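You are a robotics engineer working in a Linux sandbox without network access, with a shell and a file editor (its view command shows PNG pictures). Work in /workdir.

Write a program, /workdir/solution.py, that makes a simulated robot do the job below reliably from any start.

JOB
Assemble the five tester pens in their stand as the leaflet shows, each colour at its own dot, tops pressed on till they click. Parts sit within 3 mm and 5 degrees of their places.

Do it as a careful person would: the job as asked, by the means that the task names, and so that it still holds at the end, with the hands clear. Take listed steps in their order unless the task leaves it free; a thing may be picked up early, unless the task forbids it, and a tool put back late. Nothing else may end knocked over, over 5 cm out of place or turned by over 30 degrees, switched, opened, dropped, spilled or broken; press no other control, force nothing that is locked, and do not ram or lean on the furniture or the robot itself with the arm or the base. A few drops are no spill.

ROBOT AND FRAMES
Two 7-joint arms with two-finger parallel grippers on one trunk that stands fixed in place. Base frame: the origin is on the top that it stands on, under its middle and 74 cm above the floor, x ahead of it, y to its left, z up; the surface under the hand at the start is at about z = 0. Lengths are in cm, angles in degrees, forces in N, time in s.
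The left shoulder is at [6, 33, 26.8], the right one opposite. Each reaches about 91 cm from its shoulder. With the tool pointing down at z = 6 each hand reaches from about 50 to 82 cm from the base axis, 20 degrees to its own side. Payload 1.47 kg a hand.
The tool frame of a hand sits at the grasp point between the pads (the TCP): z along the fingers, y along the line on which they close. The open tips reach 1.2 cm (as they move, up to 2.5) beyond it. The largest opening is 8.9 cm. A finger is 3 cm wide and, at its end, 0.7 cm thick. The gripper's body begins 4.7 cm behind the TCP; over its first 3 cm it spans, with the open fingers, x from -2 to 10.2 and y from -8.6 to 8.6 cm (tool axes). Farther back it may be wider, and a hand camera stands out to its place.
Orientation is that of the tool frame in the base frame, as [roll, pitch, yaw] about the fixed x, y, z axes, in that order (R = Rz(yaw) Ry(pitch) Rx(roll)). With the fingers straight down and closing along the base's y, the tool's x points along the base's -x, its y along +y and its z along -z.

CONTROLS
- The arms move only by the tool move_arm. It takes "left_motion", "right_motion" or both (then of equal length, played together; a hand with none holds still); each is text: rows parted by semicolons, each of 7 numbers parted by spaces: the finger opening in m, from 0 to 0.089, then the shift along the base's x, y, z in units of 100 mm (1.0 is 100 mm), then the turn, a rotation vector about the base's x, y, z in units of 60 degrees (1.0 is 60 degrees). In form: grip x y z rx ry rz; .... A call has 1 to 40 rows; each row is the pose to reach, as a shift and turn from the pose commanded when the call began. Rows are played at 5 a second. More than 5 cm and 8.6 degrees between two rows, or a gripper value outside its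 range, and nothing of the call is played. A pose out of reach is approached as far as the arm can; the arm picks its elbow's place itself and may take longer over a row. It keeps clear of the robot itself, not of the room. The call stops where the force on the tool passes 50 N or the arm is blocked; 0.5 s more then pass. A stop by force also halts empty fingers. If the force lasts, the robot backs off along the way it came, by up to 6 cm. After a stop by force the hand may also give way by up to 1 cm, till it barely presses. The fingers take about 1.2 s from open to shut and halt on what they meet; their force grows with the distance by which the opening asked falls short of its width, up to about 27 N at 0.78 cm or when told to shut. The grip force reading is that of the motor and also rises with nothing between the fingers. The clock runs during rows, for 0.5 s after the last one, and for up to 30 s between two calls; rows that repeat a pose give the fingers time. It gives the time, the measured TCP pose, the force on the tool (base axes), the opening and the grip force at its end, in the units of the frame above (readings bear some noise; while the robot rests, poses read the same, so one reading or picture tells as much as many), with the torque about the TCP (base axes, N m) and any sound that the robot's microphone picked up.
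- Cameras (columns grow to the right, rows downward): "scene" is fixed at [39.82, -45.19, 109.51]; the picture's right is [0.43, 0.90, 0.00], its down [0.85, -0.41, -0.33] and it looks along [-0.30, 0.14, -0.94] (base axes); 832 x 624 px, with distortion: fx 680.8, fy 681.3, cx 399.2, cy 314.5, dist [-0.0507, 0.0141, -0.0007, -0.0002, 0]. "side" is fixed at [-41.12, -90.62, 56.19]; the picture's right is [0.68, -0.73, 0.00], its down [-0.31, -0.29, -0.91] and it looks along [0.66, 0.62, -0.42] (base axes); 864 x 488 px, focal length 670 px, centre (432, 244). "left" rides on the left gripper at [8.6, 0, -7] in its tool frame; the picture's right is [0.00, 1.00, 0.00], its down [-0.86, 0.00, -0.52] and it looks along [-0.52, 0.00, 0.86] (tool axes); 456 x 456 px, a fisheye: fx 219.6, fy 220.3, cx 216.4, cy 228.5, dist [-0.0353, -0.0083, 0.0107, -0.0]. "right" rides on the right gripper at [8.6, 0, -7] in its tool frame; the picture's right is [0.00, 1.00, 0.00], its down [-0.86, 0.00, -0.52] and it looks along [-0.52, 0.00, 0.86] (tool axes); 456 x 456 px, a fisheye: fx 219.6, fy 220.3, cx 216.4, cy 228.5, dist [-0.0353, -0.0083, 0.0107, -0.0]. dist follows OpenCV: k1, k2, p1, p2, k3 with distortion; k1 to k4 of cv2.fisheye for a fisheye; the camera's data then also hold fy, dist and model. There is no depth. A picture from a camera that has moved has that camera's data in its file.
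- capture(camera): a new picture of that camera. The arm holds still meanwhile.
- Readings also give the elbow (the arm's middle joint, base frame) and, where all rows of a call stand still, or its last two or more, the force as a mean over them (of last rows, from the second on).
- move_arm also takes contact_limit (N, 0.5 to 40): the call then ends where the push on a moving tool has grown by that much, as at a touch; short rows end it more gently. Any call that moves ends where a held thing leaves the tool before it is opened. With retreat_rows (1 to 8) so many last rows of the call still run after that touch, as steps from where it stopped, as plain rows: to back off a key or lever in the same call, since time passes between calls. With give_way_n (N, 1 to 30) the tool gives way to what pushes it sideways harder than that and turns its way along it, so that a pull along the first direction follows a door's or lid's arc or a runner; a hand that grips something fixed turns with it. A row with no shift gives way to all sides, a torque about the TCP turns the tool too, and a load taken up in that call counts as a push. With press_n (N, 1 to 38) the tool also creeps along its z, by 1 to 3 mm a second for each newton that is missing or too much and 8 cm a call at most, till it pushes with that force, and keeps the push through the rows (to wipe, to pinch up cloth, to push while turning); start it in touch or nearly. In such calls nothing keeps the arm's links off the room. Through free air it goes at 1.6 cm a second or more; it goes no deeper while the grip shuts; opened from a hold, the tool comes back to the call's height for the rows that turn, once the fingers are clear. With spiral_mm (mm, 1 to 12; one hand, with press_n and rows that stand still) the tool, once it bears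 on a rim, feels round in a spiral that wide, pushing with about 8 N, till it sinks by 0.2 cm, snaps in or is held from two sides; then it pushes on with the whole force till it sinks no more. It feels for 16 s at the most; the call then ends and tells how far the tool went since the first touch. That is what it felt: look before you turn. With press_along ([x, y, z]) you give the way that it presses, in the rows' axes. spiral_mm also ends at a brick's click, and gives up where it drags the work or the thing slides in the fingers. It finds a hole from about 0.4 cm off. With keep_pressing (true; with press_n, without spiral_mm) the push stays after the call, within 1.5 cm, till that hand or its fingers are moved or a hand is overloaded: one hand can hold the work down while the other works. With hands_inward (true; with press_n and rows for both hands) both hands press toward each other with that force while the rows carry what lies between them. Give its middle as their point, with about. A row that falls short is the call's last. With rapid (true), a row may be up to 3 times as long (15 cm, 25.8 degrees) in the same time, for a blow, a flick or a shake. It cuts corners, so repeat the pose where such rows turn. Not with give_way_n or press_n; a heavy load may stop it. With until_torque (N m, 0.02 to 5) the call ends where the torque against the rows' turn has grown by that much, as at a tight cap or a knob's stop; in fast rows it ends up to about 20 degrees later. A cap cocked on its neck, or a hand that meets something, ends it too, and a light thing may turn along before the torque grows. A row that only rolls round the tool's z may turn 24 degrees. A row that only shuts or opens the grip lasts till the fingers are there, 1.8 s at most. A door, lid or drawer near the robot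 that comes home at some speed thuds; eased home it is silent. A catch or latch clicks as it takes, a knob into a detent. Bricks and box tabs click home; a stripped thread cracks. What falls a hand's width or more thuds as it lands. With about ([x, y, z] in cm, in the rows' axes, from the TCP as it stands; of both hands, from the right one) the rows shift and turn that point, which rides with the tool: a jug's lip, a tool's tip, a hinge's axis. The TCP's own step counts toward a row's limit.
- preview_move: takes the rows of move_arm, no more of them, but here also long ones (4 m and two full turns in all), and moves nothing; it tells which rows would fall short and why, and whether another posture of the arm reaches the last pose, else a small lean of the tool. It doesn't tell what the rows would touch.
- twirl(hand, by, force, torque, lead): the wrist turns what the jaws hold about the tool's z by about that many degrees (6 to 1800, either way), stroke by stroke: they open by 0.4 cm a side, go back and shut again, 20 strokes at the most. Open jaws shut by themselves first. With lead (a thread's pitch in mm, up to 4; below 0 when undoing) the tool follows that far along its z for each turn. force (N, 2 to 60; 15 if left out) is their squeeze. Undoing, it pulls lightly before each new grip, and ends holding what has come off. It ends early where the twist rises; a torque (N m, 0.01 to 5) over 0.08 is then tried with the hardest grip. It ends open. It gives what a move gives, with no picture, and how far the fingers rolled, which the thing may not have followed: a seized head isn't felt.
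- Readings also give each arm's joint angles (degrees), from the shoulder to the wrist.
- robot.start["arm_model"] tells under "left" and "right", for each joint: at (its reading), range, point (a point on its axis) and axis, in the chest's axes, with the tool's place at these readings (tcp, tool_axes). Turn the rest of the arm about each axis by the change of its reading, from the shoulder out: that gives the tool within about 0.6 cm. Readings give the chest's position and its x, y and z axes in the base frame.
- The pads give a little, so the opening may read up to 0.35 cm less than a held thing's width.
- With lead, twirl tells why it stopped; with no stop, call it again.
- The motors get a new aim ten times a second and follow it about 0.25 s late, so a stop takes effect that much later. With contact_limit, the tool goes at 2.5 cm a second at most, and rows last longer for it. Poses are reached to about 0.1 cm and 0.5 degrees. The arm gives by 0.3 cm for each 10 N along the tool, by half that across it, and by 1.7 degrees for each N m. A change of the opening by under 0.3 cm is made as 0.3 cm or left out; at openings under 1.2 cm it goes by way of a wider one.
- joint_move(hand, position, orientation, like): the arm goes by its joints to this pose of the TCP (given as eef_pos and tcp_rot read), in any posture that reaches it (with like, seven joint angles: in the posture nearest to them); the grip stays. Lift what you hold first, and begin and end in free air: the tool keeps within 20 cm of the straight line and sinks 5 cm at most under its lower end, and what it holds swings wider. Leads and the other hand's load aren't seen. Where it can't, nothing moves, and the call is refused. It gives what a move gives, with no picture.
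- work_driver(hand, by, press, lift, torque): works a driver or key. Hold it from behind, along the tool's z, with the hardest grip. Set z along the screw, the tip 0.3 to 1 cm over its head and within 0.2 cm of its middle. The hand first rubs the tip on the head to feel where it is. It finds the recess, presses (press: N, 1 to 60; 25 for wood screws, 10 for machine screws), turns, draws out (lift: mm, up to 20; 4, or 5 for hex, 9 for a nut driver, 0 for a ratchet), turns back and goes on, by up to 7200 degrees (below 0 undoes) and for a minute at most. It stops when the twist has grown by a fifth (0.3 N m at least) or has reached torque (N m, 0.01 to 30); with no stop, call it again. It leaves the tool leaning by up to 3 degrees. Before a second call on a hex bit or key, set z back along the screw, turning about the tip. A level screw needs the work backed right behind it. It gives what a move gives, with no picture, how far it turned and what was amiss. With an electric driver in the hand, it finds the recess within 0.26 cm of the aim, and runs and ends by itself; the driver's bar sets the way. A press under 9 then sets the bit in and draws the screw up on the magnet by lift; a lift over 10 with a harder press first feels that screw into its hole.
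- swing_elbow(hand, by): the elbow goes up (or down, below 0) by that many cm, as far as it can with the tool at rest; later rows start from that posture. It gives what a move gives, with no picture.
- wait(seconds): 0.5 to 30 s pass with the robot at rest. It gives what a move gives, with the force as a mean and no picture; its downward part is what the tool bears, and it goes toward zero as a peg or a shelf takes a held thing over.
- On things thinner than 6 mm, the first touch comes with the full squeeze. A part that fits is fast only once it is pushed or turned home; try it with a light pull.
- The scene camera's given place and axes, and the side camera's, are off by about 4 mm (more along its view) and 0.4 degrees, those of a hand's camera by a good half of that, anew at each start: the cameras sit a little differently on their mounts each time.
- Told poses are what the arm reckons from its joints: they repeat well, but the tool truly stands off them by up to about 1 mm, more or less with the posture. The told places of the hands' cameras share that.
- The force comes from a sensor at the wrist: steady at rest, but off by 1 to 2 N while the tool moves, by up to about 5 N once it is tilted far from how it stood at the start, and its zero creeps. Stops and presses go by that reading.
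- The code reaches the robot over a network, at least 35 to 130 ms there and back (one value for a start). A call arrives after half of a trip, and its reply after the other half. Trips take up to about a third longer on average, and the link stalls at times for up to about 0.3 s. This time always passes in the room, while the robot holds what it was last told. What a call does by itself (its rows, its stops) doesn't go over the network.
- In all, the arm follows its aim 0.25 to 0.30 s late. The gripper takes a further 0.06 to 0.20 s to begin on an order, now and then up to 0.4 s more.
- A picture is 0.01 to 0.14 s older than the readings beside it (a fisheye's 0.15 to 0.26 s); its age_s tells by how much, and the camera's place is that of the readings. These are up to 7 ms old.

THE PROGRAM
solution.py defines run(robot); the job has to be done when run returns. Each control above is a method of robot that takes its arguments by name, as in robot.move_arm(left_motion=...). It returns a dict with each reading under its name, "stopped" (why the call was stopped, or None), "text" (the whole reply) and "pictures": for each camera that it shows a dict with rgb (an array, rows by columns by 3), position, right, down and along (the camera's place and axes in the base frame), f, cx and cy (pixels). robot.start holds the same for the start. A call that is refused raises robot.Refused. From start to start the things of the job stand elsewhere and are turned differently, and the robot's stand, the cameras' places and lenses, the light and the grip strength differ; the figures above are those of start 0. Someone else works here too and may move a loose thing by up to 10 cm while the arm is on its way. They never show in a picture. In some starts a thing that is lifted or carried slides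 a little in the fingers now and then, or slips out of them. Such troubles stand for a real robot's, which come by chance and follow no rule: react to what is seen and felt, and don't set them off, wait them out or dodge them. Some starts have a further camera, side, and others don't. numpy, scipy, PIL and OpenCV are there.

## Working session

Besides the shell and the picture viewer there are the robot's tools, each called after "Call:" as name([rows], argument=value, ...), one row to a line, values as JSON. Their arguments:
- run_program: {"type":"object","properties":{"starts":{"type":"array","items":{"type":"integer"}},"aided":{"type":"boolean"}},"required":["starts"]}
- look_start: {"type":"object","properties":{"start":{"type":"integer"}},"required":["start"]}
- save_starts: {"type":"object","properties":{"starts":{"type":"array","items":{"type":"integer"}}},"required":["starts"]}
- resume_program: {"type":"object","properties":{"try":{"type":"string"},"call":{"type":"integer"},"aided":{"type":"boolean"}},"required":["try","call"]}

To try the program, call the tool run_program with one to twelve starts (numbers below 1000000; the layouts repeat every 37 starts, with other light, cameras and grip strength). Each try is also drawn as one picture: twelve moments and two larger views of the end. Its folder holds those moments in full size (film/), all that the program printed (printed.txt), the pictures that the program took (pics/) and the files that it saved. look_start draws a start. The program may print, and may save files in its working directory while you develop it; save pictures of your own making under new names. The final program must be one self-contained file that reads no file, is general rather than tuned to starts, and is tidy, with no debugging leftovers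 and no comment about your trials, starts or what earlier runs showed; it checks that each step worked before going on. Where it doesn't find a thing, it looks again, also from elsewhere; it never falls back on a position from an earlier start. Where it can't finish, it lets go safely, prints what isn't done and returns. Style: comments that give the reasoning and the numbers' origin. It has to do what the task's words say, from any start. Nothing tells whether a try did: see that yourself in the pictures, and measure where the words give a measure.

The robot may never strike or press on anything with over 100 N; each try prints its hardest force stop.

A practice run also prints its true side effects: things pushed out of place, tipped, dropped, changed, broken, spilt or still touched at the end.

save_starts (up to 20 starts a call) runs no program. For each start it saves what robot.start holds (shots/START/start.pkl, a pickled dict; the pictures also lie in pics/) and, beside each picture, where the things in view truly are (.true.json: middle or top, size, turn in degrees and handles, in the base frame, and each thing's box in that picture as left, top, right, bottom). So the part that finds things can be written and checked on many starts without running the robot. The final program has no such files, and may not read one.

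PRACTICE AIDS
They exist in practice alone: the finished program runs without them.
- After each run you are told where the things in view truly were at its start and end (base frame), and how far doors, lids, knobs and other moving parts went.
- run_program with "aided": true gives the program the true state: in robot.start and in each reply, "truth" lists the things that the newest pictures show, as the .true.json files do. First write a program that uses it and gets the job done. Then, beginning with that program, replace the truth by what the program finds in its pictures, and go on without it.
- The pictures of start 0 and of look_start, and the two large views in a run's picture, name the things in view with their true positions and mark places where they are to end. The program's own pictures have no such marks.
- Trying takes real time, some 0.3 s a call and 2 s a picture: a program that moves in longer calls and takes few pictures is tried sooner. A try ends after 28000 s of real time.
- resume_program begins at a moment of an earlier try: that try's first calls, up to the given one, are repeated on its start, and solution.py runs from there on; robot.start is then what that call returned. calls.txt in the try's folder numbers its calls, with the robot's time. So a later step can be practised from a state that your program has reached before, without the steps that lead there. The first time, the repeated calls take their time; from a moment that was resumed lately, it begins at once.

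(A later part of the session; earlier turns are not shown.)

```bash
cd /workdir; cat src/60_seeing.py
```

```text
# ---------------------------------------------------------------- pictures

# What each refill takes from the red, green and blue behind it.
INKS = ((0.86, 0.9, 1), (1, 0.86, 0.26), (0.39, 0.9, 1), (1, 0.62, 0.97), (0.12, 0.54, 1))


def gripper_outline(position, R, opening):
    """Boxes that cover what the gripper hides from its own camera."""
    tip, boxes = finger_reach(opening), [((-1, 0, -9.2), (6.6, 12, 10))]
    for side in (-1, 1):
        boxes += [((0, side * (opening / 2 + 0.7), tip - 2.2), (3.2, 1.5, 4.6)),
                  ((0, side * (opening / 2 + 2.2), tip - 6.0), (3.4, 4.6, 4.6))]
    return [Box(position + R @ centre, R, size) for centre, size in boxes]


class View:
    """A hand camera's picture. `mount` corrects the told camera by a shift and a turn in its own axes,
    and `white` is the colour that the stand has in this camera."""

    def __init__(self, picture, gripper, mount, white):
        self.picture, self.gripper, self.white = picture, gripper, white
        told = np.column_stack([picture[name] for name in ('right', 'down', 'along')])
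        self.place = picture['position'] + told @ mount[:3]
        self.axes = told @ Rotation.from_rotvec(mount[3:], degrees=True).as_matrix()

    def retuned(self, mount, white):
        return View(self.picture, self.gripper, mount, white)

    def rgb(self):
        """With the colour cast taken out, and scaled so that the usual brightness is 1."""
        rgb = self.picture['rgb'] / self.white
        return (rgb / np.median(rgb[40:280, 100:340, 1])).astype(np.float32)

    def evidence(self):
        """For each colour a picture from 0 to 1. In log(red / green) and log(blue / green) the parts lie at: red
        (1.0, 0), orange (0.6, -0.6), green (-0.5, -0.5), blue (-0.3, 0.5); wood is at (0.26, -0.34) at most."""
        rgb = self.rgb
        red, blue = (np.log((rgb[..., k] + 0.05) / (rgb[..., 1] + 0.05)) for k in (0, 2))
        seen = {'red': ramp(np.minimum(red, red + blue), 0.25, 0.6),
                'green': ramp(np.minimum(-red, -blue), 0.1, 0.32),
                'blue': ramp(np.minimum(blue - red, 2 * blue), 0.2, 0.6)}
        seen['orange'] = ramp(np.minimum(red, -blue), 0.32, 0.46) * ramp(rgb[..., 0], 0.4, 0.6) * (1 - seen['red'])
        plain = 1 - np.max(list(seen.values()), 0)
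        around = self.background(31)
        seen['black'] = plain * ramp(rgb.max(2) / np.clip(around.max(2), 0.8, 1.1), 0.72, 0.45)
        seen['white'] = plain * ramp(rgb.min(2) / around.min(2), 1.1, 1.35)
        seen['wood'] = (red - blue) / 0.4
        # Each of the five colours, and a hole, is dark in at least one channel.
        seen['spot'] = ramp(rgb.min(2) / cv2.dilate(cv2.blur(rgb.min(2), (3, 3)), np.ones((17, 17))), 0.85, 0.45)
        return seen

    def inks(self):
        """The same for refills, which are so thin that what lies behind shows through: they are told by how much
        of that they take away in each channel."""
        taken = 1 - self.rgb / self.background(19)
        fits = np.exp((unit(taken) @ unit(INKS).T - 1) / 0.01) + 1e-30
        shares = fits / fits.sum(2, keepdims=True) * ramp(taken.max(2, keepdims=True), 0.15, 0.45)
        return dict(zip(COLOURS, np.moveaxis(shares, 2, 0).astype(np.float32).copy()))

    def background(self, size):
        return cv2.medianBlur(np.clip(self.rgb * 100, 1, 255).astype(np.uint8), size) / np.float32(100)

    def showing(self, colour, kind=None):
        return (self.inks if kind == 'refill' else self.evidence)[colour]

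    def project(self, points):
        lens, ray = self.picture, (points - self.place) @ self.axes
        across = np.hypot(ray[..., 0], ray[..., 1]) + 1e-9
        angle = np.arctan2(across, ray[..., 2])
        bent = angle * np.polyval([*lens['dist'][::-1], 1], angle ** 2)
        # The told centre counts from the corner of the first pixel, arrays from its middle.
        return ray[..., :2] * (bent / across)[..., None] * [lens['f'], lens['fy']] + [lens['cx'], lens['cy']] - 0.5

    def rays(self, pixels):
        lens = self.picture
        flat = (pixels + 0.5 - [lens['cx'], lens['cy']]) / [lens['f'], lens['fy']]
        angle = bent = np.linalg.norm(flat, axis=-1, keepdims=True)
        for _ in range(4):
            angle = bent / np.polyval([*lens['dist'][::-1], 1], angle ** 2)
        return np.concatenate([unit(flat) * np.sin(angle), np.cos(angle)], -1) @ self.axes.T

    def sample(self, image, points):
        pixels = self.project(points).astype(np.float32)
        flat = pixels.reshape(-1, pixels.shape[-2], 2)
        return cv2.remap(image, flat, None, cv2.INTER_LINEAR).reshape(pixels.shape[:-1] + image.shape[2:])

    def sees(self, points, solids=()):
        """The lens is good out to 54 degrees from its axis."""
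        rays = unit(points - self.place)
        visible = rays @ self.axes[:, 2] > np.cos(np.radians(54))
        for solid in [*self.gripper, *solids]:
            toward = solid.centre - self.place
            near = visible & (np.maximum(rays @ toward, 0) ** 2 > toward @ toward - solid.bound ** 2)
            if near.any():
                visible[near] = ~solid.hides(points[near], self.place)
        return visible


def chart(views, colour, points, solids=(), unseen=0.0, kind=None):
    """The evidence for a colour at these points, from all views that see them; near ones count most."""
    total, weights = np.full(points.shape[:-1], unseen * 1e-12), np.full(points.shape[:-1], 1e-12)
    for view in views:
        weight = view.sees(points, solids) / np.sum((points - view.place) ** 2, -1) ** 2
        total += weight * view.sample(view.showing(colour, kind), points)
        weights += weight
    return total / weights


def matches(image, points, pitch, size, pattern, yaws, count=1):
    """The best places (score, point, yaw) of a pattern in a chart whose rows run along y. The pattern gives for
    points of its own frame where the chart should be high and where low; a perfect match scores 1."""
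    high, low = pattern(Place([0, 0, 0], 0).grid(size / 2, size / 2, pitch))
    kernel, scores = (high / high.sum() - low / low.sum()).astype(np.float32), []
    for yaw in yaws:
        turned = cv2.warpAffine(kernel, cv2.getRotationMatrix2D([len(kernel) // 2] * 2, float(yaw), 1), kernel.shape)
        scores.append(cv2.filter2D(image.astype(np.float32), -1, turned))
    best, turns, found = np.max(scores, 0), np.argmax(scores, 0), []
    for _ in range(count):
        at = np.unravel_index(best.argmax(), best.shape)
        found.append((best[at], points[at], yaws[turns[at]]))
        best[np.linalg.norm(points - points[at], axis=-1) < size / 2] = -1
    return found


# ---------------------------------------------------------------- finding the stand and the board

def stand_pattern(points):
    apart = np.linalg.norm(points[..., None, :] - DISCS, axis=-1).min(-1)
    return apart < DISC_RADIUS, (apart > DISC_RADIUS + 0.3) & (np.abs(points) < STAND / 2 - 0.3).all(-1)


def find_stand(views, around, reach):
    """The stand's rough place within `reach` of a point at the height of its top, or None."""
    points = Place(around, 0).grid(reach + 12, reach + 12, 0.2)
    image = chart(views, 'spot', points, unseen=0.4)
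    score, point, yaw = matches(image, points, 0.2, 24, stand_pattern, np.arange(0, 360, 3))[0]
    if score < 0.4:
        return None
    # Turned half round, the pattern nearly fits again; the dots are the row that has colours.
    both = [Place(point, yaw), Place(Place(point, yaw).at(HOLES[2] + DOTS[2]), yaw + 180)]
    return max(both, key=lambda stand: dot_colours(views, stand)[:, 1:].sum())


def dot_colours(views, stand):
    """How much each dot looks like each colour."""
    points = np.array([Place(dot, 0).grid(0.3, 0.3, 0.15) for dot in stand.at(DOTS)])
    return np.column_stack([chart(views, colour, points).mean((1, 2)) for colour in COLOURS])


def disc_pixels(view, stand, solids):
    """The middles of the holes and dots that show plainly near where they should: {number: pixel}."""
    found = {}
    for number, centre in enumerate(stand.at(DISCS)):
        for _ in range(4):
            points = Place(centre, 0).grid(1.3, 1.3, 0.1)
            rgb, apart = view.sample(view.rgb, points), np.linalg.norm(points - centre, axis=-1)
            ground = np.median(rgb[(apart > 1.05) & (apart < 1.3)], 0)
            contrast = ground - np.median(rgb[apart < 0.5], 0) + 1e-6
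            share = ramp((ground - rgb) @ contrast / (contrast @ contrast), 0.25, 0.75) * (apart < 1.15) + 1e-9
            centre = np.tensordot(share, points, 2) / share.sum()
        radius = np.sqrt(share.sum() / np.pi) * 0.1
        if (abs(radius - DISC_RADIUS) < 0.12 and (contrast > 0.4 * ground).any()
                and view.sees(points[apart < 1.0], solids).all()):
            found[number] = view.project(centre)
    return found


def disc_errors(views, pixels, stand):
    """In units of 0.2 px, which is how well a disc's middle is found."""
    return np.concatenate([(view.project(stand.at(DISCS[k])) - pixel) / 0.2
                           for view, found in zip(views, pixels) for k, pixel in found.items()])


def calibrate(views, stand):
    """The camera's mount and the stand's place that fit views from several sides, or None.
    The mount is expected within 0.3 cm and 0.3 degrees of what is told."""
    pixels = []
    for view in views:
        rough = find_stand([view], stand.origin, 3)
        pixels.append(disc_pixels(view, rough, ()) if rough and rough.axes[:, 0] @ stand.axes[:, 0] > 0 else {})
    if sum(len(found) >= 7 for found in pixels) < 3:
        return None

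    def errors(x):
        mounted = [view.retuned(x[:6], view.white) for view in views]
        return np.append(disc_errors(mounted, pixels, stand.moved(x[6:])), x[:6] / 0.3)

    fit = least_squares(errors, np.zeros(10), loss='soft_l1', f_scale=2)
    return (fit.x[:6], stand.moved(fit.x[6:])) if np.median(np.abs(fit.fun)) < 2 else None


def stand_white(views, stand):
    points = stand.grid(3, 11, 0.3)
    return np.median(np.vstack([view.sample(view.picture['rgb'], points)[view.sees(points)] for view in views]), 0)


def locate_stand(view, kit, rough, solids):
    """The stand's exact place near a rough one, from one calibrated view. None unless three discs show there,
    two of them dots of the right colours."""
    pixels = rough and disc_pixels(view, rough, solids)
    if not pixels or len(pixels) < 3:
        return None
    fit = least_squares(lambda x: disc_errors([view], [pixels], rough.moved(np.insert(x, 2, 0))), np.zeros(3),
                        loss='soft_l1', f_scale=2)
    stand = rough.moved(np.insert(fit.x, 2, 0))
    colours = dot_colours([view], stand)[range(5), [COLOURS.index(colour) for colour in kit.order]]
    return stand if np.count_nonzero(colours > 0.4) >= 2 and np.median(np.abs(fit.fun)) < 4 else None


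def board_pattern(points):
    outside = Box([0, 0, 0], np.eye(3), BOARD).distance(points)
    wood = clearance([Box([x, y, 0], np.eye(3), size) for (x, y, _), size in WOOD], points[..., None, :], 0)
    return (outside > 0.5) & (outside < 1.5) | (wood < -0.3), (outside < -0.3) & (wood > 1)


def find_board(views, stand):
    """The board's rough place, or None: a grey plate on a wooden table, with wooden pieces on it."""
    points = Place(stand.origin - (STAND[2] - 1) * UP, 0).grid(55, 55, 0.4)
    image = np.clip(chart(views, 'wood', points, unseen=0.5), 0, 1)
    score, point, yaw = matches(image, points, 0.4, 82, board_pattern, np.arange(0, 360, 2))[0]
    return Place(point - UP, yaw) if score > 0.5 else None


def refine_board(views, kit):
    """Moves the board's model onto the edges between wood and grey. Only edges whose side face is turned away
    from the camera are used, as those are true outlines."""
    for reach in (1.2, 0.8, 0.5, 0.5):
        rows, offsets = [], []
        for box in [kit.plate] + kit.wood:
            for k, sign in itertools.product((0, 1), (-1, 1)):
                normal, half = sign * box.axes[:, k], box.half[1 - k] - 0.3
                edge = (box.centre + box.half[2] * UP + box.half[k] * normal
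                        + np.outer(np.linspace(-half, half, int(half) + 4), box.axes[:, 1 - k]))
                across = edge[:, None] + np.outer(np.linspace(-reach, reach, 15), normal) + 0.02 * UP
                for view in views:
                    wood = view.sample(view.evidence['wood'], across)
                    inner, outer = wood[:, :3].mean(1), wood[:, -3:].mean(1)
                    good = ((np.abs(inner - outer) > 0.6) & view.sees(across, kit.solids).all(1)
                            & (unit(view.place - edge) @ normal < 0.05))
                    # Edges count less from afar, where a pixel and the arm's own errors are larger.
                    weight = 20 / np.linalg.norm(edge[good] - view.place, axis=1)
                    inside = ramp(wood[good], outer[good, None], inner[good, None]).mean(1)
                    swing = np.radians(np.cross(edge[good] - kit.board.origin, normal)[:, 2])
                    rows.append(weight[:, None] * np.column_stack([np.tile(normal[:2], (len(swing), 1)), swing]))
                    offsets.append(weight * (inside - 0.5) * 2 * reach * 15 / 14)
        rows, offsets = np.vstack(rows), np.concatenate(offsets)
        fit = least_squares(lambda x: np.append(rows @ x - offsets, 0.2 * x), np.zeros(3), loss='soft_l1', f_scale=0.1)
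        kit.board = kit.board.moved(np.insert(fit.x, 2, 0))
    return np.count_nonzero(np.abs(fit.fun) < 0.15)


# ---------------------------------------------------------------- finding parts

def silhouette(part, eye, rays, start, blur):
    """How far the part, from `start` along it, covers each ray with its colour and with its white end."""
    cos, toward = rays @ part.axis, part.tip - eye
    sin = np.sqrt(np.maximum(1 - cos ** 2, 1e-6))
    aside = np.abs(rays @ np.cross(part.axis, toward)) / sin
    along = (rays @ toward * cos - part.axis @ toward) / sin
    covers = []
    for a, b, radius in SHAPES[part.kind]:
        bulge = np.abs(cos) * np.sqrt(np.maximum(radius ** 2 - aside ** 2, 0))
        inside = np.minimum(radius - aside, bulge + np.minimum(along - max(a, start) * sin, b * sin - along))
        covers.append(ramp(inside, -blur, blur) * (b > start))
    white, coloured = covers.pop(), np.max(covers, 0)
    return (np.where(cos < 0, np.minimum(coloured, 1 - white), coloured),
            np.where(cos < 0, white, np.minimum(white, 1 - coloured)))


class Window:
    """The pixels of a view around a part that nothing hides."""

    def __init__(self, view, part, solids, margin):
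        self.view = view
        along = np.linspace(0, part.length, int(3 * part.length))
        free = along[clearance(solids, part.at(along)[:, None], 0) > 0] if part.upright else along
        self.start = free[0] if len(free) else 0.0
        spine = part.at(along[along >= self.start])
        distance = np.linalg.norm(spine - view.place, axis=1)
        self.pixel = distance.mean() / view.picture['f']
        mask, pixels = np.zeros(view.rgb.shape[:2], np.uint8), view.project(spine).round().astype(int)
        for pixel, far in zip(pixels, distance):
            cv2.circle(mask, pixel.tolist(), int((part.radius + margin) * view.picture['f'] / max(far, 5)) + 1, 1, -1)
        rays = view.rays(np.column_stack([columns, rows]))
        depth = distance[np.argmax(rays @ unit(spine - view.place).T, 1)] - 2 * part.radius
        keep = view.sees(view.place + rays * depth[:, None], solids)
        self.rays, self.shown = rays[keep], keep.sum() / max(len(keep), 1)
        self.colour = view.showing(part.colour, part.kind)[rows, columns][keep]
        self.white = view.evidence['white'][rows, columns][keep]

    def cover(self, part, blur=0.0):
        return silhouette(part, self.view.place, self.rays, self.start, max(blur, self.pixel))


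def windows(views, part, solids, margin):
    """Of the views that show a fair share of the part, the three that show it best."""
    found = [Window(view, part, solids, margin) for view in views if view.sees(part.at([0, part.length / 2])).any()]
    return sorted((w for w in found if w.shown > 0.35), key=lambda w: w.pixel / w.shown)[:3]


def likeness(views, part, solids):
    """How well the pictures bear the part out: the overlap (0 to 1) of its outline with its colour, plus up to
    a quarter for a white end that is white. None where no picture shows the place."""
    sums = np.zeros(4)
    for window in windows(views, part, solids, 0.5):
        coloured, white = window.cover(part)
        sums += [np.minimum(coloured, window.colour).sum(), np.maximum(coloured, window.colour).sum(),
                 white @ window.white, white.sum()]
    return sums[0] / sums[1] + 0.25 * sums[2] / (sums[3] + 1) if sums[1] > 10 else None


def fit_part(views, part, solids, spread, axes=np.eye(3)):
    """Moves the part's outline onto its colour. `spread` is how far it may be off, as three shifts and three turns
    in the given axes (0 where it can't). Neighbouring pixels err together, so each is given little weight."""
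    spread, first = np.asarray(spread, float), part
    free, x = np.diag(spread)[spread > 0], np.zeros(np.count_nonzero(spread))
    for margin, blur in ((0.9, 0.4), (0.5, 0.0)):
        near = windows(views, part, solids, margin)

        def errors(x):
            moved = first.moved(x @ free, first.centre, axes)
            return np.concatenate([x] + [(w.cover(moved, blur)[0] - w.colour) * 0.5 for w in near])

        x = least_squares(errors, x, xtol=1e-3, ftol=1e-3, max_nfev=15).x
        part = first.moved(x @ free, first.centre, axes)
    return part


def settle(views, part, kit, solids):
    """Fits a part that stands in a hole or lies, and gives its score with it. A lying one is tried both ways round."""
    if part.upright:
        fits = [fit_part(views, part, solids, (0.12, 0.12, 0, 0, 0, 0))]
    else:
        fits, coloured = [], (SHAPES[part.kind][0][0] + SHAPES[part.kind][-1][0]) / 2
        for fit in (part, kit.lying(*part.key, part.at(2 * coloured - part.length / 2), bearing(-part.axis))):
            for _ in range(2):
                fit = fit_part(views, fit, solids, (1, 1, 0, 0, 0, 20))
                fit = kit.lying(*part.key, fit.centre, bearing(fit.axis))
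            fits.append(fit)
    return max(((likeness(views, fit, solids) or 0, fit) for fit in fits), key=lambda found: found[0])


def lying_guesses(views, kind, colour, kit):
    """Where the colour forms a bar of the part's size on the board or the table."""
    part = Part(kind, colour, [0, 0, 0], [1, 0, 0])
    begins, ends = SHAPES[kind][0][0], SHAPES[kind][-1][0]
    ahead = np.array([view.place + 0.3 * view.place[2] * view.axes[:, 2] for view in views])
    points = Place((ahead.max(0) + ahead.min(0)) / 2, 0).grid(*np.ptp(ahead, axis=0)[:2] / 2 + 20, 0.15)
    points[..., 2] = kit.floor(points) + part.radius + 0.05
    image = chart(views, colour, points, kit.walls, kind=kind)

    def bar(own):
        outside = np.maximum(np.abs(own[..., 0]) - (ends - begins) / 2, np.abs(own[..., 1]) - part.radius)
        return outside < 0, (outside > 0.15) & (outside < 0.7)

    found = matches(image, points, 0.15, ends + 1.6, bar, np.arange(0, 180, 5 if ends > 5 else 12), 5)
    return [kit.lying(kind, colour, point + heading(yaw) * (part.length - begins - ends) / 2, yaw)
            for score, point, yaw in found if score > 0.2]
```

```bash
cd /workdir; cat src/70_bench.py
```

```text
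# ---------------------------------------------------------------- knowing where things are

# Scores (see likeness) of parts that are there run from 0.55 up; shadows and holes stay below 0.45.
FOUND, SURELY_FOUND = 0.48, 0.7
# Until the kit is found the arms keep high, and within the room that they start in.
UNSEEN_ROOM = [Surroundings(), wall([1, 0, 0], 55), Box([68, 92, 0], np.eye(3), [100, 100, 400]), wall([0, 1, 0], 62)]
# Places along the board over which the right and the left hand look.
BOARD_ENDS = (-17, -27, -38), (21, 31)
PARTS = list(itertools.product(SHAPES, COLOURS))


def pen(colour):
    return [(kind, colour) for kind in SHAPES]


class Bench:
    """The kit and the parts as last seen, and the looking that keeps them up to date. Parts go by (kind, colour).
    `unsure` are those to look at closely before reaching for them, `upright` the pens that were stood straight,
    and `doubtful` says that the whole board needs another look."""

    def __init__(self, robot):
        readings = dict(robot.start)
        self.hands = left, right = [Hand(robot, side, readings) for side in ('left', 'right')]
        left.other, right.other = right, left
        self.kit, self.room, self.stand_on_board, self.doubtful = None, UNSEEN_ROOM, None, False
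        self.board_home, self.parts, self.last_seen = None, {}, {}
        self.fitted, self.unsure, self.upright = set(), set(), set()

    def things(self, *but):
        """What stands on the board and the table, without the given parts."""
        return self.kit.walls + [solid for key, part in self.parts.items() if key not in but for solid in part.solids()]

    def obstacles(self, *but):
        return self.room + ([self.kit.table, self.kit.plate] + self.things(*but) if self.kit else [])

    def around(self, part, *but):
        """The obstacles for fingers at this part. What it lies on counts as 0.35 cm lower, as that height is well
        known and the fingertips have to come close to it."""
        floor = 0 if part.upright else part.centre[2] - part.radius + 0.2
        return [Box(solid.centre - 0.35 * UP, solid.axes, 2 * solid.half)
                if isinstance(solid, Box) and solid.centre[2] + solid.half[2] < floor else solid
                for solid in self.obstacles(*but)]

    def lying_near(self, point, reach):
        return [key for key, part in self.parts.items()
                if not part.upright and np.linalg.norm((part.centre - point)[:2]) < reach]

    def go(self, hand, q):
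        """One arm works at a time, while the other rests."""
        if not hand.other.parked:
            hand.other.travel(Hand.REST, self.obstacles())
        hand.travel(q, self.obstacles())

    def look_at(self, points, distance, direction=-UP, hands=None, unlike=()):
        """A view of the points along about that direction, if possible with the hand that is at work and with the
        tool turned unlike the given orientations. They show clear of the fingers, above the picture's middle."""
        points, sight = np.atleast_2d(points), tool_axes([-0.3, 0, 0.95], [1, 0, 0])
        swerves = [np.zeros(3)], [0.35 * heading(a) for a in range(0, 360, 90)]
        for hand, swerve in itertools.product(hands or sorted(self.hands, key=lambda hand: hand.parked), swerves):
            directions = np.repeat(unit(unit(direction) + swerve), 24, 0)
            R = np.array([tool_axes(d, heading(15 * k) + 1e-3 * UP) @ sight.T for k, d in enumerate(directions)])
            eyes = points.mean(0) - distance * directions
            q, cost = hand.postures((eyes - R @ CAMERA_PLACE)[:, None], R, hand.shape() + [0, 0, 0, 1.5],
                                    self.obstacles(), 8)
            hidden = np.array([sum(solid.hides(points, eye).sum() for solid in self.kit.walls) if self.kit else 0
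                               for eye in eyes])
            novelty = np.array([min([90] + [angle_between(r, u) for u in unlike]) for r in R])
            cost = cost + np.linalg.norm(q - hand.q, axis=-1) / 150 + (hidden - novelty / 30)[:, None]
            if np.isfinite(cost.min()):
                self.go(hand, q[np.unravel_index(cost.argmin(), cost.shape)])
                return [hand.look()]
        return []

    def look_along(self, places):
        return [view for y in places for view in self.look_at(self.kit.board.at(np.array([-0.5, y, 0])), 24)]

    def find_kit(self, hand):
        views = []
        for x, y in ((28, -14), (28, 4), (20, -26), (20, 14), (36, -6)):
            views += self.look_at(np.array([x, y, 0]), 44, hands=[hand])
            stand = len(views) > 1 and find_stand(views, [28, -5, BOARD[2] + STAND[2]], 28)
            if stand:
                hand.white = stand_white(views, stand)
                board = find_board([view.retuned(hand.mount, hand.white) for view in views], stand)
                if board:
                    self.kit, self.room = Kit(board, stand, None), room_around(board)
                    return
        raise Trouble('the stand and its board are not to be seen')

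    def tune(self, hand):
        """Calibrates the hand's camera on the stand, from above and from both ends with the tool turned each time."""
        views, turns = [], []
        for direction in ([0, 0, -1], [0, 0.6, -1], [0, -0.6, -1], [0, 0, -1], [0.4, 0.3, -1], [-0.4, -0.3, -1]):
            views += self.look_at(self.kit.stand.origin + 0.1 * UP, 20, direction, [hand], turns)
            turns.append(hand.R)
            found = len(views) >= 4 and calibrate(views, self.kit.stand)
            if found:
                hand.mount, self.kit.stand = found
                hand.white = stand_white(views, self.kit.stand)
                return [view.retuned(hand.mount, hand.white) for view in views]
        raise Trouble('the %s camera could not be calibrated' % hand.side)

    def survey(self):
        self.kit, self.room = None, UNSEEN_ROOM
        for hand in self.hands:
            if hand.position[2] < 33:
                hand.shift((33 - hand.position[2]) * UP)
        self.find_kit(self.hands[1])
        # The tall refills have to be avoided before it is known which is which.
        self.parts = {('refill', colour): self.kit.slots('refill', colour)[k] for k, colour in enumerate(COLOURS)}
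        above, views, heights = [], [], []
        for hand, end in zip(self.hands[::-1], BOARD_ENDS):
            above += self.tune(hand)
            heights.append(self.kit.stand.origin[2])
            views += self.look_along(end)
        self.kit.board.origin[2] = np.mean(heights) - STAND[2]
        self.kit.order = [COLOURS[k] for k in dot_colours(above, self.kit.stand).argmax(1)]
        if len(set(self.kit.order)) < 5 or refine_board(views + above, self.kit) < 200:
            raise Trouble('the kit does not look as the leaflet shows it')
        self.board_home, self.stand_on_board = self.kit.board.origin, self.kit.stand
        self.room, self.parts = room_around(self.kit.board), {}
        self.update(views, PARTS)

    def review(self):
        """Looks over the whole board again. It slides at a push of some 5 N, and takes the stand along."""
        self.find_stand_again()
        views = self.look_along(BOARD_ENDS[1][::-1] + (0,) + BOARD_ENDS[0])
        board, before = self.kit.board, self.stand_on_board
        swing = self.kit.stand.yaw - before.yaw
        origin = self.kit.stand.origin + turn(UP, swing) @ (board.origin - before.origin)
        kits = [Kit(guess, self.kit.stand, self.kit.order) for guess in (board, Place(origin, board.yaw + swing))]
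        self.kit = max(kits, key=lambda kit: refine_board(views, kit))
        self.update(views, [key for key in PARTS if key not in self.fitted])
        self.stand_on_board, self.doubtful = self.kit.stand, False

    def update(self, views, keys):
        """Looks for these parts where they were, then in their slots, then anywhere in view. The best matches
        claim their places first. A part is forgotten when its place shows without it."""
        solids, found = self.things(*keys), []

        def fits(guesses):
            return [settle(views, part, self.kit, solids) for part in guesses
                    if (likeness(views, part, solids) or 0) > 0.15]

        for key in keys:
            before = self.parts.get(key)
            if not views or before and likeness(views, before, solids) is None:
                continue
            if before:
                self.last_seen[key] = self.parts.pop(key).centre
            own = fits([before] if before else [])
            for guess in (lambda: self.kit.slots(*key), lambda: lying_guesses(views, *key, self.kit)):
                if not any(score > (FOUND if part.upright else SURELY_FOUND) for score, part in own):
                    own += fits(guess())
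            found += own
        for score, part in sorted(found, key=lambda match: -match[0]):
            taken = [solid for other in self.parts.values() for solid in other.solids()]
            spine = part.at(np.linspace(0.2, 0.8, 7) * part.length)
            if score > FOUND and part.key not in self.parts and clearance(taken, spine, 0) > 0:
                self.parts[part.key] = part
                self.room[0].admit(part.centre)
                if part.kind == 'top' and not part.upright:
                    self.unsure.add(part.key)

    def search(self, key):
        """Looks where the part was last and then all along the board, from above and from both sides. One that was
        lost right over its own opening and lies nowhere has dropped into that."""
        board = self.kit.board
        near = self.last_seen.get(key, board.at(np.array(KEPT[key[0]][0])))
        spots = sorted((board.at(np.array([0, y, 0])) for y in range(-42, 43, 14)),
                       key=lambda spot: np.linalg.norm(spot - near))
        for lean, spot in itertools.product((0, 0.5, -0.4), [near * [1, 1, 0]] + spots):
            self.update(self.look_at(spot + 6 * lean * board.axes[:, 0], 26, lean * board.axes[:, 0] - UP), [key])
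            if key in self.parts:
                return
        if np.hypot(*(near - self.kit.hole(key[1]))[:2]) < 1:
            self.parts[key] = self.kit.fitted(*key)
            self.fitted.add(key)
        raise Trouble('the %s %s is not to be seen' % key[::-1])

    def inspect(self, key):
        """Makes sure of a part's place. Which way round a top lies shows reliably only from about 18 cm."""
        for _ in range(3):
            if key not in self.parts:
                self.search(key)
            part = self.parts[key]
            spine = part.at(np.array([0.1, 0.5, 0.9]) * part.length)
            distance, direction = (24, 0.4 * self.kit.board.axes[:, 1] - UP) if part.upright else (18, -UP)
            self.update(self.look_at(spine, distance, direction), [key])
            if key in self.parts and np.linalg.norm(self.parts[key].centre - part.centre) < 3:
                self.unsure.discard(key)
                return
        raise Trouble('the %s does not show plainly' % part.name)

    def glance(self, hand, part):
        """The part's exact place as seen from just above it, where the arm's own errors cancel out; None if the
        picture says that it is gone. A thin or standing part scores low from so near."""
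        views, solids = [hand.look()], self.things(part.key)
        seen = fit_part(views, part, solids, (0.12, 0.12, 0, 0, 0, 0) if part.upright else (0.2, 0.2, 0, 0, 0, 3))
        score = likeness(views, seen, solids)
        if score is None:
            return part
        there = score > (0.18 if part.upright or part.kind == 'refill' else 0.42)
        return seen if there and np.linalg.norm(seen.centre - part.centre) < 0.6 else None

    def pen_views(self):
        """Views of the pens from the dots' side and from both ends. Each is set right by the stand that it shows,
        which takes out the arm's own errors."""
        views, known = [], self.kit.stand
        for direction in ([0.7, 0, -1], [0.2, -0.45, -1], [0.2, 0.45, -1]):
            for view in self.look_at(known.origin + 5 * UP, 21, known.axes @ direction):
                stand = self.stand_in(view)
                if self.unmoved(stand):
                    swing = known.axes @ stand.axes.T
                    view.place, view.axes = known.origin + swing @ (view.place - stand.origin), swing @ view.axes
                    views.append(view)
        return views

    def off_seat(self, key, views):
        """How far a fitted part shows off its seat, or None where it doesn't show there."""
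        seat, solids = self.kit.fitted(*key), self.things(*pen(key[1]))
        fits = [fit_part(views, seat.placed(seat.tip + rise * UP, UP), solids, (0.3, 0.3, 0.3, 0, 0, 0))
                for rise in (0, 1.2, 2.4)]
        scores = [likeness(views, fit, solids) or 0 for fit in fits]
        return fits[np.argmax(scores)].tip - seat.tip if max(scores) > 0.4 else None

    def stand_in(self, view):
        solids = self.things()[1:] + [solid for hand in self.hands if hand.held for solid in hand.load.solids()]
        return locate_stand(view, self.kit, self.kit.stand, solids)

    def unmoved(self, stand):
        """Places found by one arm differ by up to 0.25 cm from posture to posture."""
        return stand and np.linalg.norm(stand.at(HOLES) - self.kit.stand.at(HOLES), axis=1).max() < 0.35

    def find_stand_again(self, hands=None):
        """Whether the stand has moved. Its place stays as it is if a view bears it out, else is the mean of three."""
        before, found = self.kit.stand, []
        for direction in ([0.3, 0, -1], [0.3, 0.5, -1], [0.3, -0.5, -1], [0, 0, -1], [0, 0.5, -1], [0, -0.5, -1]):
            for view in self.look_at(before.origin + 0.1 * UP, 26, before.axes @ direction, hands):
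                stand = self.stand_in(view) or locate_stand(view, self.kit, find_stand([view], before.origin, 12), ())
                if self.unmoved(stand):
                    return False
                found += [stand] if stand else []
            if len(found) == 3:
                break
        if not found:
            raise Trouble('the stand is not to be seen')
        self.kit.stand = Place(np.mean([stand.origin for stand in found], 0),
                               bearing(sum(stand.axes[:, 0] for stand in found)))
        self.parts.update({key: self.kit.fitted(*key) for key in self.fitted})
        self.doubtful, self.upright = True, set()
        return True
```

```bash
cd /workdir; cat src/80_handling.py
```

```text
# ---------------------------------------------------------------- reaching, taking and moving parts

HOVER = 8.0
# How far each part's tip is taken past its rim: a barrel until its shoulder meets the hole's edge, a refill until
# the fingers are 0.5 cm over the barrel, a top by the length of its spigot.
DEPTH = {'barrel': 1.8, 'refill': 8.6, 'top': 0.8}


class Option(collections.namedtuple('Option', 'cost hand hold q')):
    """A hand's posture above a hold."""

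    @property
    def effort(self):
        """The cost with the way there, and with the other arm's way to its rest."""
        return self.cost + np.linalg.norm(self.q - self.hand.q) / 150 + 1.5 * (not self.hand.other.parked)


def easiest(options):
    return min(options, key=lambda option: option.effort, default=None)


class Handling(Bench):
    """`aimed` are the holds gone to in the present step, and `shunned` those of steps that failed."""

    def __init__(self, robot):
        super().__init__(robot)
        self.aimed, self.shunned, self.taken = [], [], None
        self.setbacks, self.laid_out, self.slides = collections.Counter(), set(), 0

    def options(self, hands, holds, rise, solids, way=None):
        """The postures from which a hand can come down by `rise` to one of the holds, and go on along the way."""
        found, shifts = [], [rise * UP, np.zeros(3)] + ([] if way is None else [way])
        for hand in hands if holds else ():
            positions, R = np.array([hold.position + shifts for hold in holds]), np.array([hold.R for hold in holds])
            q, cost = hand.postures(positions, R, PALM_BALLS, solids, seeds=np.clip(200 // len(holds), 8, 40))
            cost += [[hold.cost + 1.5 * sum(map(hold.resembles, self.shunned))] for hold in holds]
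            found += [Option(cost[i, j], hand, holds[i], q[i, j]) for i, j in zip(*np.nonzero(np.isfinite(cost)))]
        return found

    def visit(self, option, what):
        """Brings the option's hand above its hold."""
        if option is None:
            raise Trouble('no hand gets to the ' + what)
        _, hand, hold, q = option
        self.aimed.append(hold)
        if not hand.held:
            hand.set_opening(hold.opening)
        self.go(hand, q)
        self.check_grip(hand)
        return hand, hold

    def fittings(self, hand, held, width):
        """The options for bringing the held part to full depth in its place."""
        kind, colour = held.key
        solids = self.obstacles(held.key, *self.fitted.intersection(pen(colour)))
        holds = standing_holds(held, self.kit.hole(colour) + (RIM[kind] - DEPTH[kind]) * UP, width)
        return self.options([hand], clear_holds(holds, solids), DEPTH[kind] + 5, solids)

    def plan(self, part, holds, to_fit, bound=np.inf):
        """The best option for taking the part at an effort below the bound, or None. With `to_fit`, the hand must be
        able to go on to the stand."""
        solids, best = self.around(part, part.key), None
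        hands = sorted(self.hands, key=lambda hand: hand.parked)
        for hand, group in itertools.product(hands, by_style(clear_holds(holds, solids))):
            bound = best.effort if best else bound
            if Option(group[0].cost, hand, None, hand.q).effort > bound:
                continue
            starts = [start for start in self.options([hand], group[:24], HOVER, solids) if start.effort < bound]
            if starts and to_fit:
                ends = self.fittings(hand, group[0].held, group[0].width)
                q = np.array([start.q for start in starts])
                onward = np.min([np.full(len(q), np.inf)]
                                + [end.cost + np.linalg.norm(q - end.q, axis=1) / 150 for end in ends], 0)
                starts = [start._replace(cost=start.cost + more) for start, more in zip(starts, onward)]
            best = easiest(start for start in starts if start.effort < bound) or best
        return best

    def lower(self, hand, hold):
        """Comes down to the hold, the last 2 cm slowly and ready to stop at a touch."""
        hand.reach(hold.position + 2 * UP, hold.R, contact_limit=6)
        hand.aim(np.zeros(3), hold.position + 2 * UP)
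        hand.shift(hold.position - hand.position, step=0.4, contact_limit=4)
        if hand.position[2] > hold.position[2] + 0.25:
            raise Trouble('the fingers met something on their way down')

    def take(self, option, loosely=False):
        """Takes and lifts the option's part. It is looked at once more first, as it may have been moved meanwhile;
        after two setbacks it has been inspected from elsewhere, and that counts for more."""
        hand, hold = self.visit(option, option.hold.part.name)
        part = self.glance(hand, hold.part) or self.setbacks[hold.part.key] >= 2 and hold.part
        if not part:
            raise Trouble('the %s is not where it was' % hold.part.name)
        self.taken = hold = hold.following(part)
        self.unsure.update(set(self.lying_near(part.centre, 5)) if part.kind == 'top' else ())
        self.lower(hand, hold)
        held = part.in_tool(hand.position, hand.R)
        # The full squeeze comes at 0.78 cm under the part's width.
        hand.set_opening(0 if loosely else max(hold.width - 0.9, 0))
        least, most = (0.3, part.length + 0.4) if loosely else (hold.width - 0.35, hold.width + 0.3)
        if not least < hand.width < most:
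            width = hand.width
            hand.set_opening(hold.opening)
            raise Trouble('the fingers closed to %.1f cm on the %s' % (width, part.name))
        hand.grip, hand.heard = (0.55 if loosely else hand.width), ''
        del self.parts[part.key]
        # A move ends early if the part turns between the pads.
        lifted = hand.position + HOVER * UP
        for _ in range(3):
            if not hand.shift(lifted - hand.position)['stopped']:
                break
        # The pads have centred the part and, unless it is held from end to end, turned it square to themselves.
        axis = held.axis if hand.width > 2 else unit(held.axis * [1, 0, 1])
        hand.held = held.placed(held.centre * [1, 0, 1] - axis * held.length / 2, axis)
        self.check_grip(hand)

    def check_grip(self, hand):
        if hand.held and hand.width < hand.grip - 0.25:
            part, hand.held = hand.load, None
            self.last_seen[part.key] = part.centre
            self.unsure.update(self.lying_near(part.centre, 8))
            raise Trouble('the %s slipped from the fingers' % part.name)

    def let_go(self, hand, part, opening, rise):
        hand.set_opening(opening)
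        hand.held, self.parts[part.key] = None, part
        hand.shift(rise * UP)

    def set_down(self, option):
        """Lowers the held part to the option's hold until it touches, and leaves it there."""
        hand, hold = self.visit(option, 'place for the part that it holds')
        hand.reach(hold.position + 5 * UP, hold.R, contact_limit=6)
        hand.aim(np.zeros(3), hold.position + 5 * UP)
        hand.shift(hold.position - 0.1 * UP - hand.position, step=0.3, contact_limit=2.5)
        self.unsure.add(hold.part.key)
        self.let_go(hand, hold.part, max(hold.opening, hand.width + 0.6), HOVER)

    def put_back(self, hand):
        self.set_down(easiest(self.options([hand], [self.taken], HOVER, self.around(self.taken.part))))

    def lay_down(self, hand):
        """Lays the held part on a free spot, turned so that it can be taken for fitting. It may end a little off,
        so spots away from walls are better."""
        handiest, best = [], None
        for spot in self.kit.spots():
            holds = lying_holds(hand.held, self.taken.R, self.kit, spot, hand.width)
            if holds and not self.lying_near(spot, hand.held.length + 2):
                solids = self.around(holds[0].part)
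                narrow = max(0, 5 - clearance(self.kit.walls, (spot + UP)[None], 0))
                options = [option._replace(cost=option.cost + narrow)
                           for option in self.options([hand], clear_holds(holds, solids), HOVER, solids)]
                handiest += filter(None, (easiest(o for o in options if o.hold is hold) for hold in holds))
        for option in sorted(handiest, key=lambda option: option.effort)[:60]:
            # Taking and fitting a part cost 3 at the least.
            if best and option.effort + 3 > best.effort:
                break
            then = self.plan(option.hold.part, square_holds(option.hold.part), True)
            best = easiest(filter(None, (best, option._replace(cost=option.cost + (then.cost if then else 20)))))
        self.set_down(best)

    def move_out(self, key, bound):
        """Lifts a lying part out of a corner and lays it where it can be taken properly."""
        part = self.parts[key]
        option = not part.upright and self.plan(part, loose_holds(part), False, bound)
        if option:
            self.take(option, loosely=True)
            self.lay_down(option.hand)
            self.laid_out.add(key)
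        return bool(option)

    def pushes(self, point, way, depth, solids, staying):
        """The options for pushing at a point: clear of all solids at first, and of those `staying` along the way."""
        holds = clear_holds(clear_holds(pad_pushes(point, way, depth), solids), staying, np.outer((0.33, 0.67, 1), way))
        return self.options(self.hands, [group[0] for group in by_style(holds)], HOVER, solids, way)

    def push(self, option, way, force):
        """Gives how far the hand got."""
        hand, hold = self.visit(option, 'place to push at')
        self.lower(hand, hold)
        hand.shift(way, step=0.3, contact_limit=force)
        gone = (hand.position - hold.position) @ unit(way)
        hand.shift(-0.3 * unit(way))
        hand.shift(HOVER * UP, contact_limit=8)
        return gone

    def sweep(self, key):
        """Pushes parts that lie too close to each other and to the walls toward a place with room for the fingers,
        2.8 cm round one's middle. It goes 6 cm at a time, since they turn and roll on the way."""
        keys, steps, ways = self.lying_near(self.parts[key].centre, 7), np.arange(2, 24, 0.5), {}
        parts = [self.parts[key] for key in keys]
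        for last, direction in itertools.product(parts, heading(self.kit.board.yaw + np.arange(4) * 90)):
            ahead = [part for part in parts if (part.centre - last.centre) @ direction > -0.5
                     and abs(np.cross(part.centre - last.centre, direction)[2]) < 2.8]
            middles = np.array([part.centre for part in ahead]) + steps[:, None, None] * direction
            room = clearance(self.kit.walls + FEET, middles[..., None, :], 0)
            cost = 0.15 * steps + 4 * np.maximum(0, 2.8 - room.max(1)) + 99 * np.cumsum(room.min(1) < 0.4)
            if cost.min() < 6:
                way = direction * (min(steps[cost.argmin()], 6) + GOOD_GAP)
                point = last.centre + direction * ((last.outline() @ direction).min() - GOOD_GAP)
                option = easiest(self.pushes(point, way, last.radius - FLOOR_GAP, self.around(last),
                                             self.around(last, *(part.key for part in ahead))))
                if option:
                    ways[option.effort + 3 * cost.min()] = option, way, ahead
        if not ways:
            return False
        option, way, ahead = ways[min(ways)]
        self.unsure.update(keys)
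        gone = self.push(option, way, 4)
        for part in ahead:
            self.parts[part.key] = part.placed(part.tip + unit(way) * max(gone - GOOD_GAP, 0), part.axis)
        if gone < 1.5:
            raise Trouble('the parts jammed')
        return True

    def slide_board(self, key, within, pushes):
        """Close to its own feet the robot can hardly bring its hands down. A part on the board within so many cm
        of one is brought out by pushing the board away at the refills' block, unless that has been done so often.
        The board may end 5 cm out of place, so each push is kept short enough to leave it within 4.5 cm."""
        centre, block = self.parts[key].centre, self.kit.wood[1]
        outward = min(((centre - foot.centre) * [1, 1, 0] for foot in FEET), key=np.linalg.norm)
        if self.slides >= pushes or np.linalg.norm(outward) > within or self.kit.plate.distance(centre) > 1:
            return False
        staying = [self.kit.holder] + self.room + [solid for key in self.fitted for solid in self.parts[key].solids()]
        moved = self.kit.board.origin - self.board_home
        for direction in sorted(heading(self.kit.board.yaw + np.array([0, 90, -90])), key=lambda d: -d @ outward)[:2]:
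            far = np.sqrt(max(4.5 ** 2 - np.cross(moved, direction)[2] ** 2, 0)) - moved @ direction
            way = direction * (min(far, 4) + 0.6)
            point = block.centre + (block.half[2] - 0.8) * UP
            point -= direction * (np.abs(direction @ block.axes) @ block.half + 0.6)
            option = far > 1 and easiest(self.pushes(point, way, 0.8, self.obstacles(), staying))
            if option:
                self.doubtful, self.slides = True, self.slides + 1
                self.push(option, way, 15)
                return True
        return False
```

```bash
cd /workdir; cat src/85_job.py
```

```text
# ---------------------------------------------------------------- the job

# Where to feel next for an opening that was missed, in steps along the pads (x) and across them (y). The pads centre
# a part across themselves, so most of the doubt lies along them.
PROBES = ((0, 0), (1, 0), (-1, 0), (0.5, 0.85), (-0.5, -0.85), (-0.5, 0.85), (0.5, -0.85), (2, 0), (-2, 0),
          (1.5, 0.85), (-1.5, -0.85), (-1.5, 0.85), (1.5, -0.85), (0, 1.7), (0, -1.7), (3, 0), (-3, 0))
PROBE_STEP = {'barrel': 0.5, 'refill': 0.4, 'top': 0.28}
# Where the fingertips close on a pen without and with its top: the height over the stand, and its width there.
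UPPER_END = {'barrel': (6.2, 1.16), 'top': (7.9, 1.3)}
# A part counts as proud from about half the height by which it can stick: a barrel 2.4 cm, a top 0.8 cm.
PROUD = {'barrel': 1.2, 'top': 0.45}
# A part is given up after so many failed steps, or after so many looks that found it sitting wrong.
PATIENCE, CHECKS = 8, 5


class Job(Handling):
    def __init__(self, robot):
        super().__init__(robot)
        self.clicked, self.confirmed, self.checks = set(), set(), collections.Counter()

    def feel(self, hand, rim, depth, step):
        """Lowers the held part from over the rim. Gives how deep its tip got and whether it touched anything."""
        hand.aim(hand.held.tip, rim + 0.6 * UP)
        reply = hand.shift(-(depth + 0.6) * UP, step=step, contact_limit=2.5)
        self.check_grip(hand)
        return rim[2] - hand.load.tip[2], bool(reply['stopped'])

    def press(self, hand, key, forces):
        """Presses down with rising force until the part clicks home. A top takes about 14 N."""
        for force in forces:
            if 'snap' not in hand.heard:
                hand.shift(np.zeros(3), rest=8, press_n=force, press_along=[0, 0, -1])
        if 'snap' in hand.heard:
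            self.clicked.add(key)

    def insert(self, hand):
        """Feels for the opening and takes the held part into it."""
        kind, colour = hand.held.key
        across = unit(hand.R[:, 1] * [1, 1, 0])
        steps = PROBE_STEP[kind] * np.array([np.cross(UP, across), across])
        for probe in PROBES:
            rim = self.kit.hole(colour) + RIM[kind] * UP + probe @ steps
            if kind == 'barrel':
                if self.feel(hand, rim, DEPTH[kind], 0.4)[0] > 0.9:
                    return
            elif kind == 'refill':
                # Beside the barrel the refill would come down on the stand, 7.4 cm below the rim.
                if self.feel(hand, rim, DEPTH[kind], 0.4)[0] > 8:
                    return
            else:
                depth, touched = self.feel(hand, rim, DEPTH[kind] + 0.6, 0.1)
                if touched and depth > 0.35:
                    return
            hand.shift((rim[2] + 0.6 - hand.load.tip[2]) * UP, step=1.5)
        self.upright.discard(colour)
        raise Trouble('the %s found no way in' % hand.held.name)

    def carry(self, hand, width):
        """Brings the held part over its place, and gives the tool's pose for it at full depth."""
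        return self.visit(easiest(self.fittings(hand, hand.held, width)), 'stand with the ' + hand.held.name)[1]

    def fit(self, key, bound):
        kind, colour = key
        option = self.plan(self.parts[key], square_holds(self.parts[key]), True, bound)
        if not option:
            return False
        hand, width = option.hand, option.hold.width
        self.take(option)
        goal = self.carry(hand, width)
        if not self.unmoved(self.stand_in(hand.look())):
            self.find_stand_again([hand])
            goal = self.carry(hand, width)
        hand.reach(goal.position + (DEPTH[kind] + 0.6) * UP, goal.R, contact_limit=6)
        self.insert(hand)
        if kind == 'top':
            self.press(hand, key, (15, 19))
            # This takes the load off the arm, which has also given way sideways under it.
            hand.shift(0.6 * UP)
        elif kind == 'barrel':
            # Its shoulder catches on the hole's edge while it is gripped; it slides home between loosened pads.
            hand.set_opening(width + 0.3)
        self.let_go(hand, self.kit.fitted(*key), width + 0.8, 7)
        self.fitted.add(key)
        self.unsure.discard(key)
        if kind == 'refill':
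            # It hardly shows through the barrel; the depth that it was felt to reach has to do.
            self.confirmed.add(key)
        elif kind == 'top' and key not in self.clicked:
            self.confirm(key)
        return True

    def confirm(self, key):
        """Looks whether all fitted parts of this one's kind sit right. One that stands proud or hasn't clicked is
        pushed home. A pen is stood straight if its top seems off by half of the 0.3 cm allowed; a little more is
        put down to the camera each time that this has been done. Little shows of a barrel in its hole, so where
        the pictures don't tell, the fingers feel for it."""
        keys = [other for other in PARTS if other[0] == key[0] and other in self.fitted]
        self.checks.update(set(keys) - self.confirmed)
        views, top = self.pen_views(), key[0] == 'top'
        if len(views) < 2:
            self.find_stand_again()
            raise Trouble('the pens do not show plainly')
        self.confirmed.difference_update(keys)
        for key, offset in [(key, self.off_seat(key, views)) for key in keys]:
            proud = offset is not None and (offset[2] > PROUD[key[0]] or top and key not in self.clicked)
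            askew = offset is None or top and (proud or np.hypot(*offset[:2]) > 0.11 + 0.04 * self.checks[key])
            if proud:
                self.push_home(key)
            if askew:
                self.straighten(key)
            if not (askew if top else proud):
                self.confirmed.add(key)
        return True

    def from_above(self, colour, height, sides, opening):
        """Brings a hand over a pen, for its fingertips to come straight down to that height over the stand."""
        position = self.kit.hole(colour) + (height + finger_reach(opening)) * UP
        holds = [Hold(None, position, tool_axes(-UP, side), opening, opening, 0) for side in sides]
        return self.visit(easiest(self.options(self.hands, holds, 5, self.obstacles(*pen(colour)))), colour + ' pen')

    def push_home(self, key):
        """Presses a part into its seat with the shut fingertips, for when it stuck or slid between the pads."""
        kind, colour = key
        hand, hold = self.from_above(colour, SEAT[kind] + SHAPES[kind][-1][1] + 2.5, heading(np.arange(4) * 90), 0)
        hand.heard = ''
        self.lower(hand, hold)
        if hand.shift(-2.8 * UP, step=0.2, contact_limit=2.5)['stopped']:
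            self.press(hand, key, (16, 22) if kind == 'top' else (5,))
        hand.shift(5 * UP)

    def straighten(self, key):
        """A barrel may lean by 5 degrees in its hole, 0.8 cm at the rim, and is too clear to see which way.
        Closing the fingers on its rim or its top, across the row and then along it, stands it up."""
        kind, colour = key
        height, width = UPPER_END[kind]
        for side in self.kit.stand.axes.T[1::-1]:
            hand, hold = self.from_above(colour, height, (side, -side), width + 2.1)
            self.lower(hand, hold)
            hand.set_opening(width - 0.4)
            found = hand.width > width - 0.25
            hand.set_opening(width + 1)
            hand.shift(5 * UP)
            if not found:
                if not self.find_stand_again():
                    for record in (self.fitted, self.confirmed, self.clicked):
                        record.discard(key)
                    self.last_seen[key] = self.parts.pop(key).centre
                raise Trouble('the fingers missed the %s %s' % key[::-1])
        self.upright.add(colour)
        return True

    def recover(self):
        """Gets the hands clear and empty. What a hand holds goes back where it lay, or else to a free spot."""
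        for hand in self.hands:
            if hand.position[2] < 20:
                hand.shift(min(20 - hand.position[2], HOVER) * UP, contact_limit=8)
            for release in (self.put_back, self.lay_down) * 2:
                try:
                    self.check_grip(hand)
                    if hand.held:
                        release(hand)
                except Trouble as trouble:
                    print('Setback:', trouble)

    def pending(self):
        """The parts to fit, or else to check, next: all barrels, then all refills, then all tops, as the leaflet
        has it. The row is filled from its right end, where the barrels' holds leave the least choice."""
        colours = self.kit.order[::-1]
        for kind in SHAPES:
            keys = [(kind, colour) for colour in colours]
            unchecked = self.fitted - self.confirmed if kind in UPPER_END else ()
            todo = ([key for key in keys if key not in self.fitted and self.setbacks[key] < PATIENCE]
                    or [key for key in keys if key in unchecked and self.checks[key] < CHECKS])
            if todo:
                return sorted(todo, key=lambda key: int(self.setbacks[key]))
            colours = [key[1] for key in keys if key in self.fitted]
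        return []

    def steps(self, todo):
        """What could be done next, in order of preference. Parts that can be taken as they lie go first, which
        makes room for the rest."""
        if todo[0] in self.fitted:
            yield self.confirm, todo[0]
        if self.doubtful:
            yield lambda key: self.review() or True, todo[0]
        for key in todo[::-1]:
            if key[0] != 'barrel' and key[1] not in self.upright:
                yield lambda key: self.straighten(('barrel', key[1])), key
        for key in todo:
            if key in self.unsure or key not in self.parts:
                yield lambda key: self.inspect(key) or True, key
        sure_fit, any_fit, sure_move, any_move = (functools.partial(step, bound=bound)
                                                  for step in (self.fit, self.move_out) for bound in (9, 30))
        near, far = (functools.partial(self.slide_board, within=cm, pushes=n) for cm, n in ((15, 1), (24, 3)))
        # Only a top that lies where it was found stands to gain from being moved first. A top makes its pen taller,
        # so it waits while another lies at the foot of that pen.
        awkward = [key for key in todo if key[0] == 'top' and key not in self.laid_out]
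        ready = [key for key in todo if key[0] != 'top' or set(self.lying_near(self.kit.hole(key[1]), 7)) <= {key}]
        for step, keys in ((any_fit, [key for key in ready if key not in awkward]), (sure_fit, ready),
                           (sure_move, awkward), (near, awkward), (self.sweep, awkward), (any_fit, ready),
                           (any_move, awkward), (far, awkward), (any_fit, todo), (any_move, todo), (far, todo)):
            yield from ((step, key) for key in keys)

    def advance(self, todo):
        for step, key in self.steps(todo):
            self.aimed = []
            try:
                if step(key):
                    self.setbacks[key] += 0.25 * (key not in self.fitted and bool(self.aimed))
                    return
            except Trouble as trouble:
                print('Setback:', trouble)
                self.setbacks[key] += 1
                self.shunned += self.aimed
                self.unsure.add(key)
                self.laid_out.discard(key)
                self.recover()
                return
        self.setbacks.update(todo * 2)
        self.unsure.update(todo)

    def work(self):
        for _ in range(3):
            try:
                self.survey()
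            except Trouble as trouble:
                print('Setback:', trouble)
            else:
                while self.pending():
                    self.advance(self.pending())
                return

    def leave(self):
        """Opens the fingers low over the table if a part could not be set down, and draws both arms back."""
        for hand in self.hands:
            if hand.held:
                hand.shift(-min(hand.position[2], 24) * UP, step=0.7, contact_limit=2.5)
                self.let_go(hand, hand.load, hand.width + 1, HOVER)
            if not hand.parked:
                hand.travel(Hand.REST, self.obstacles())
```

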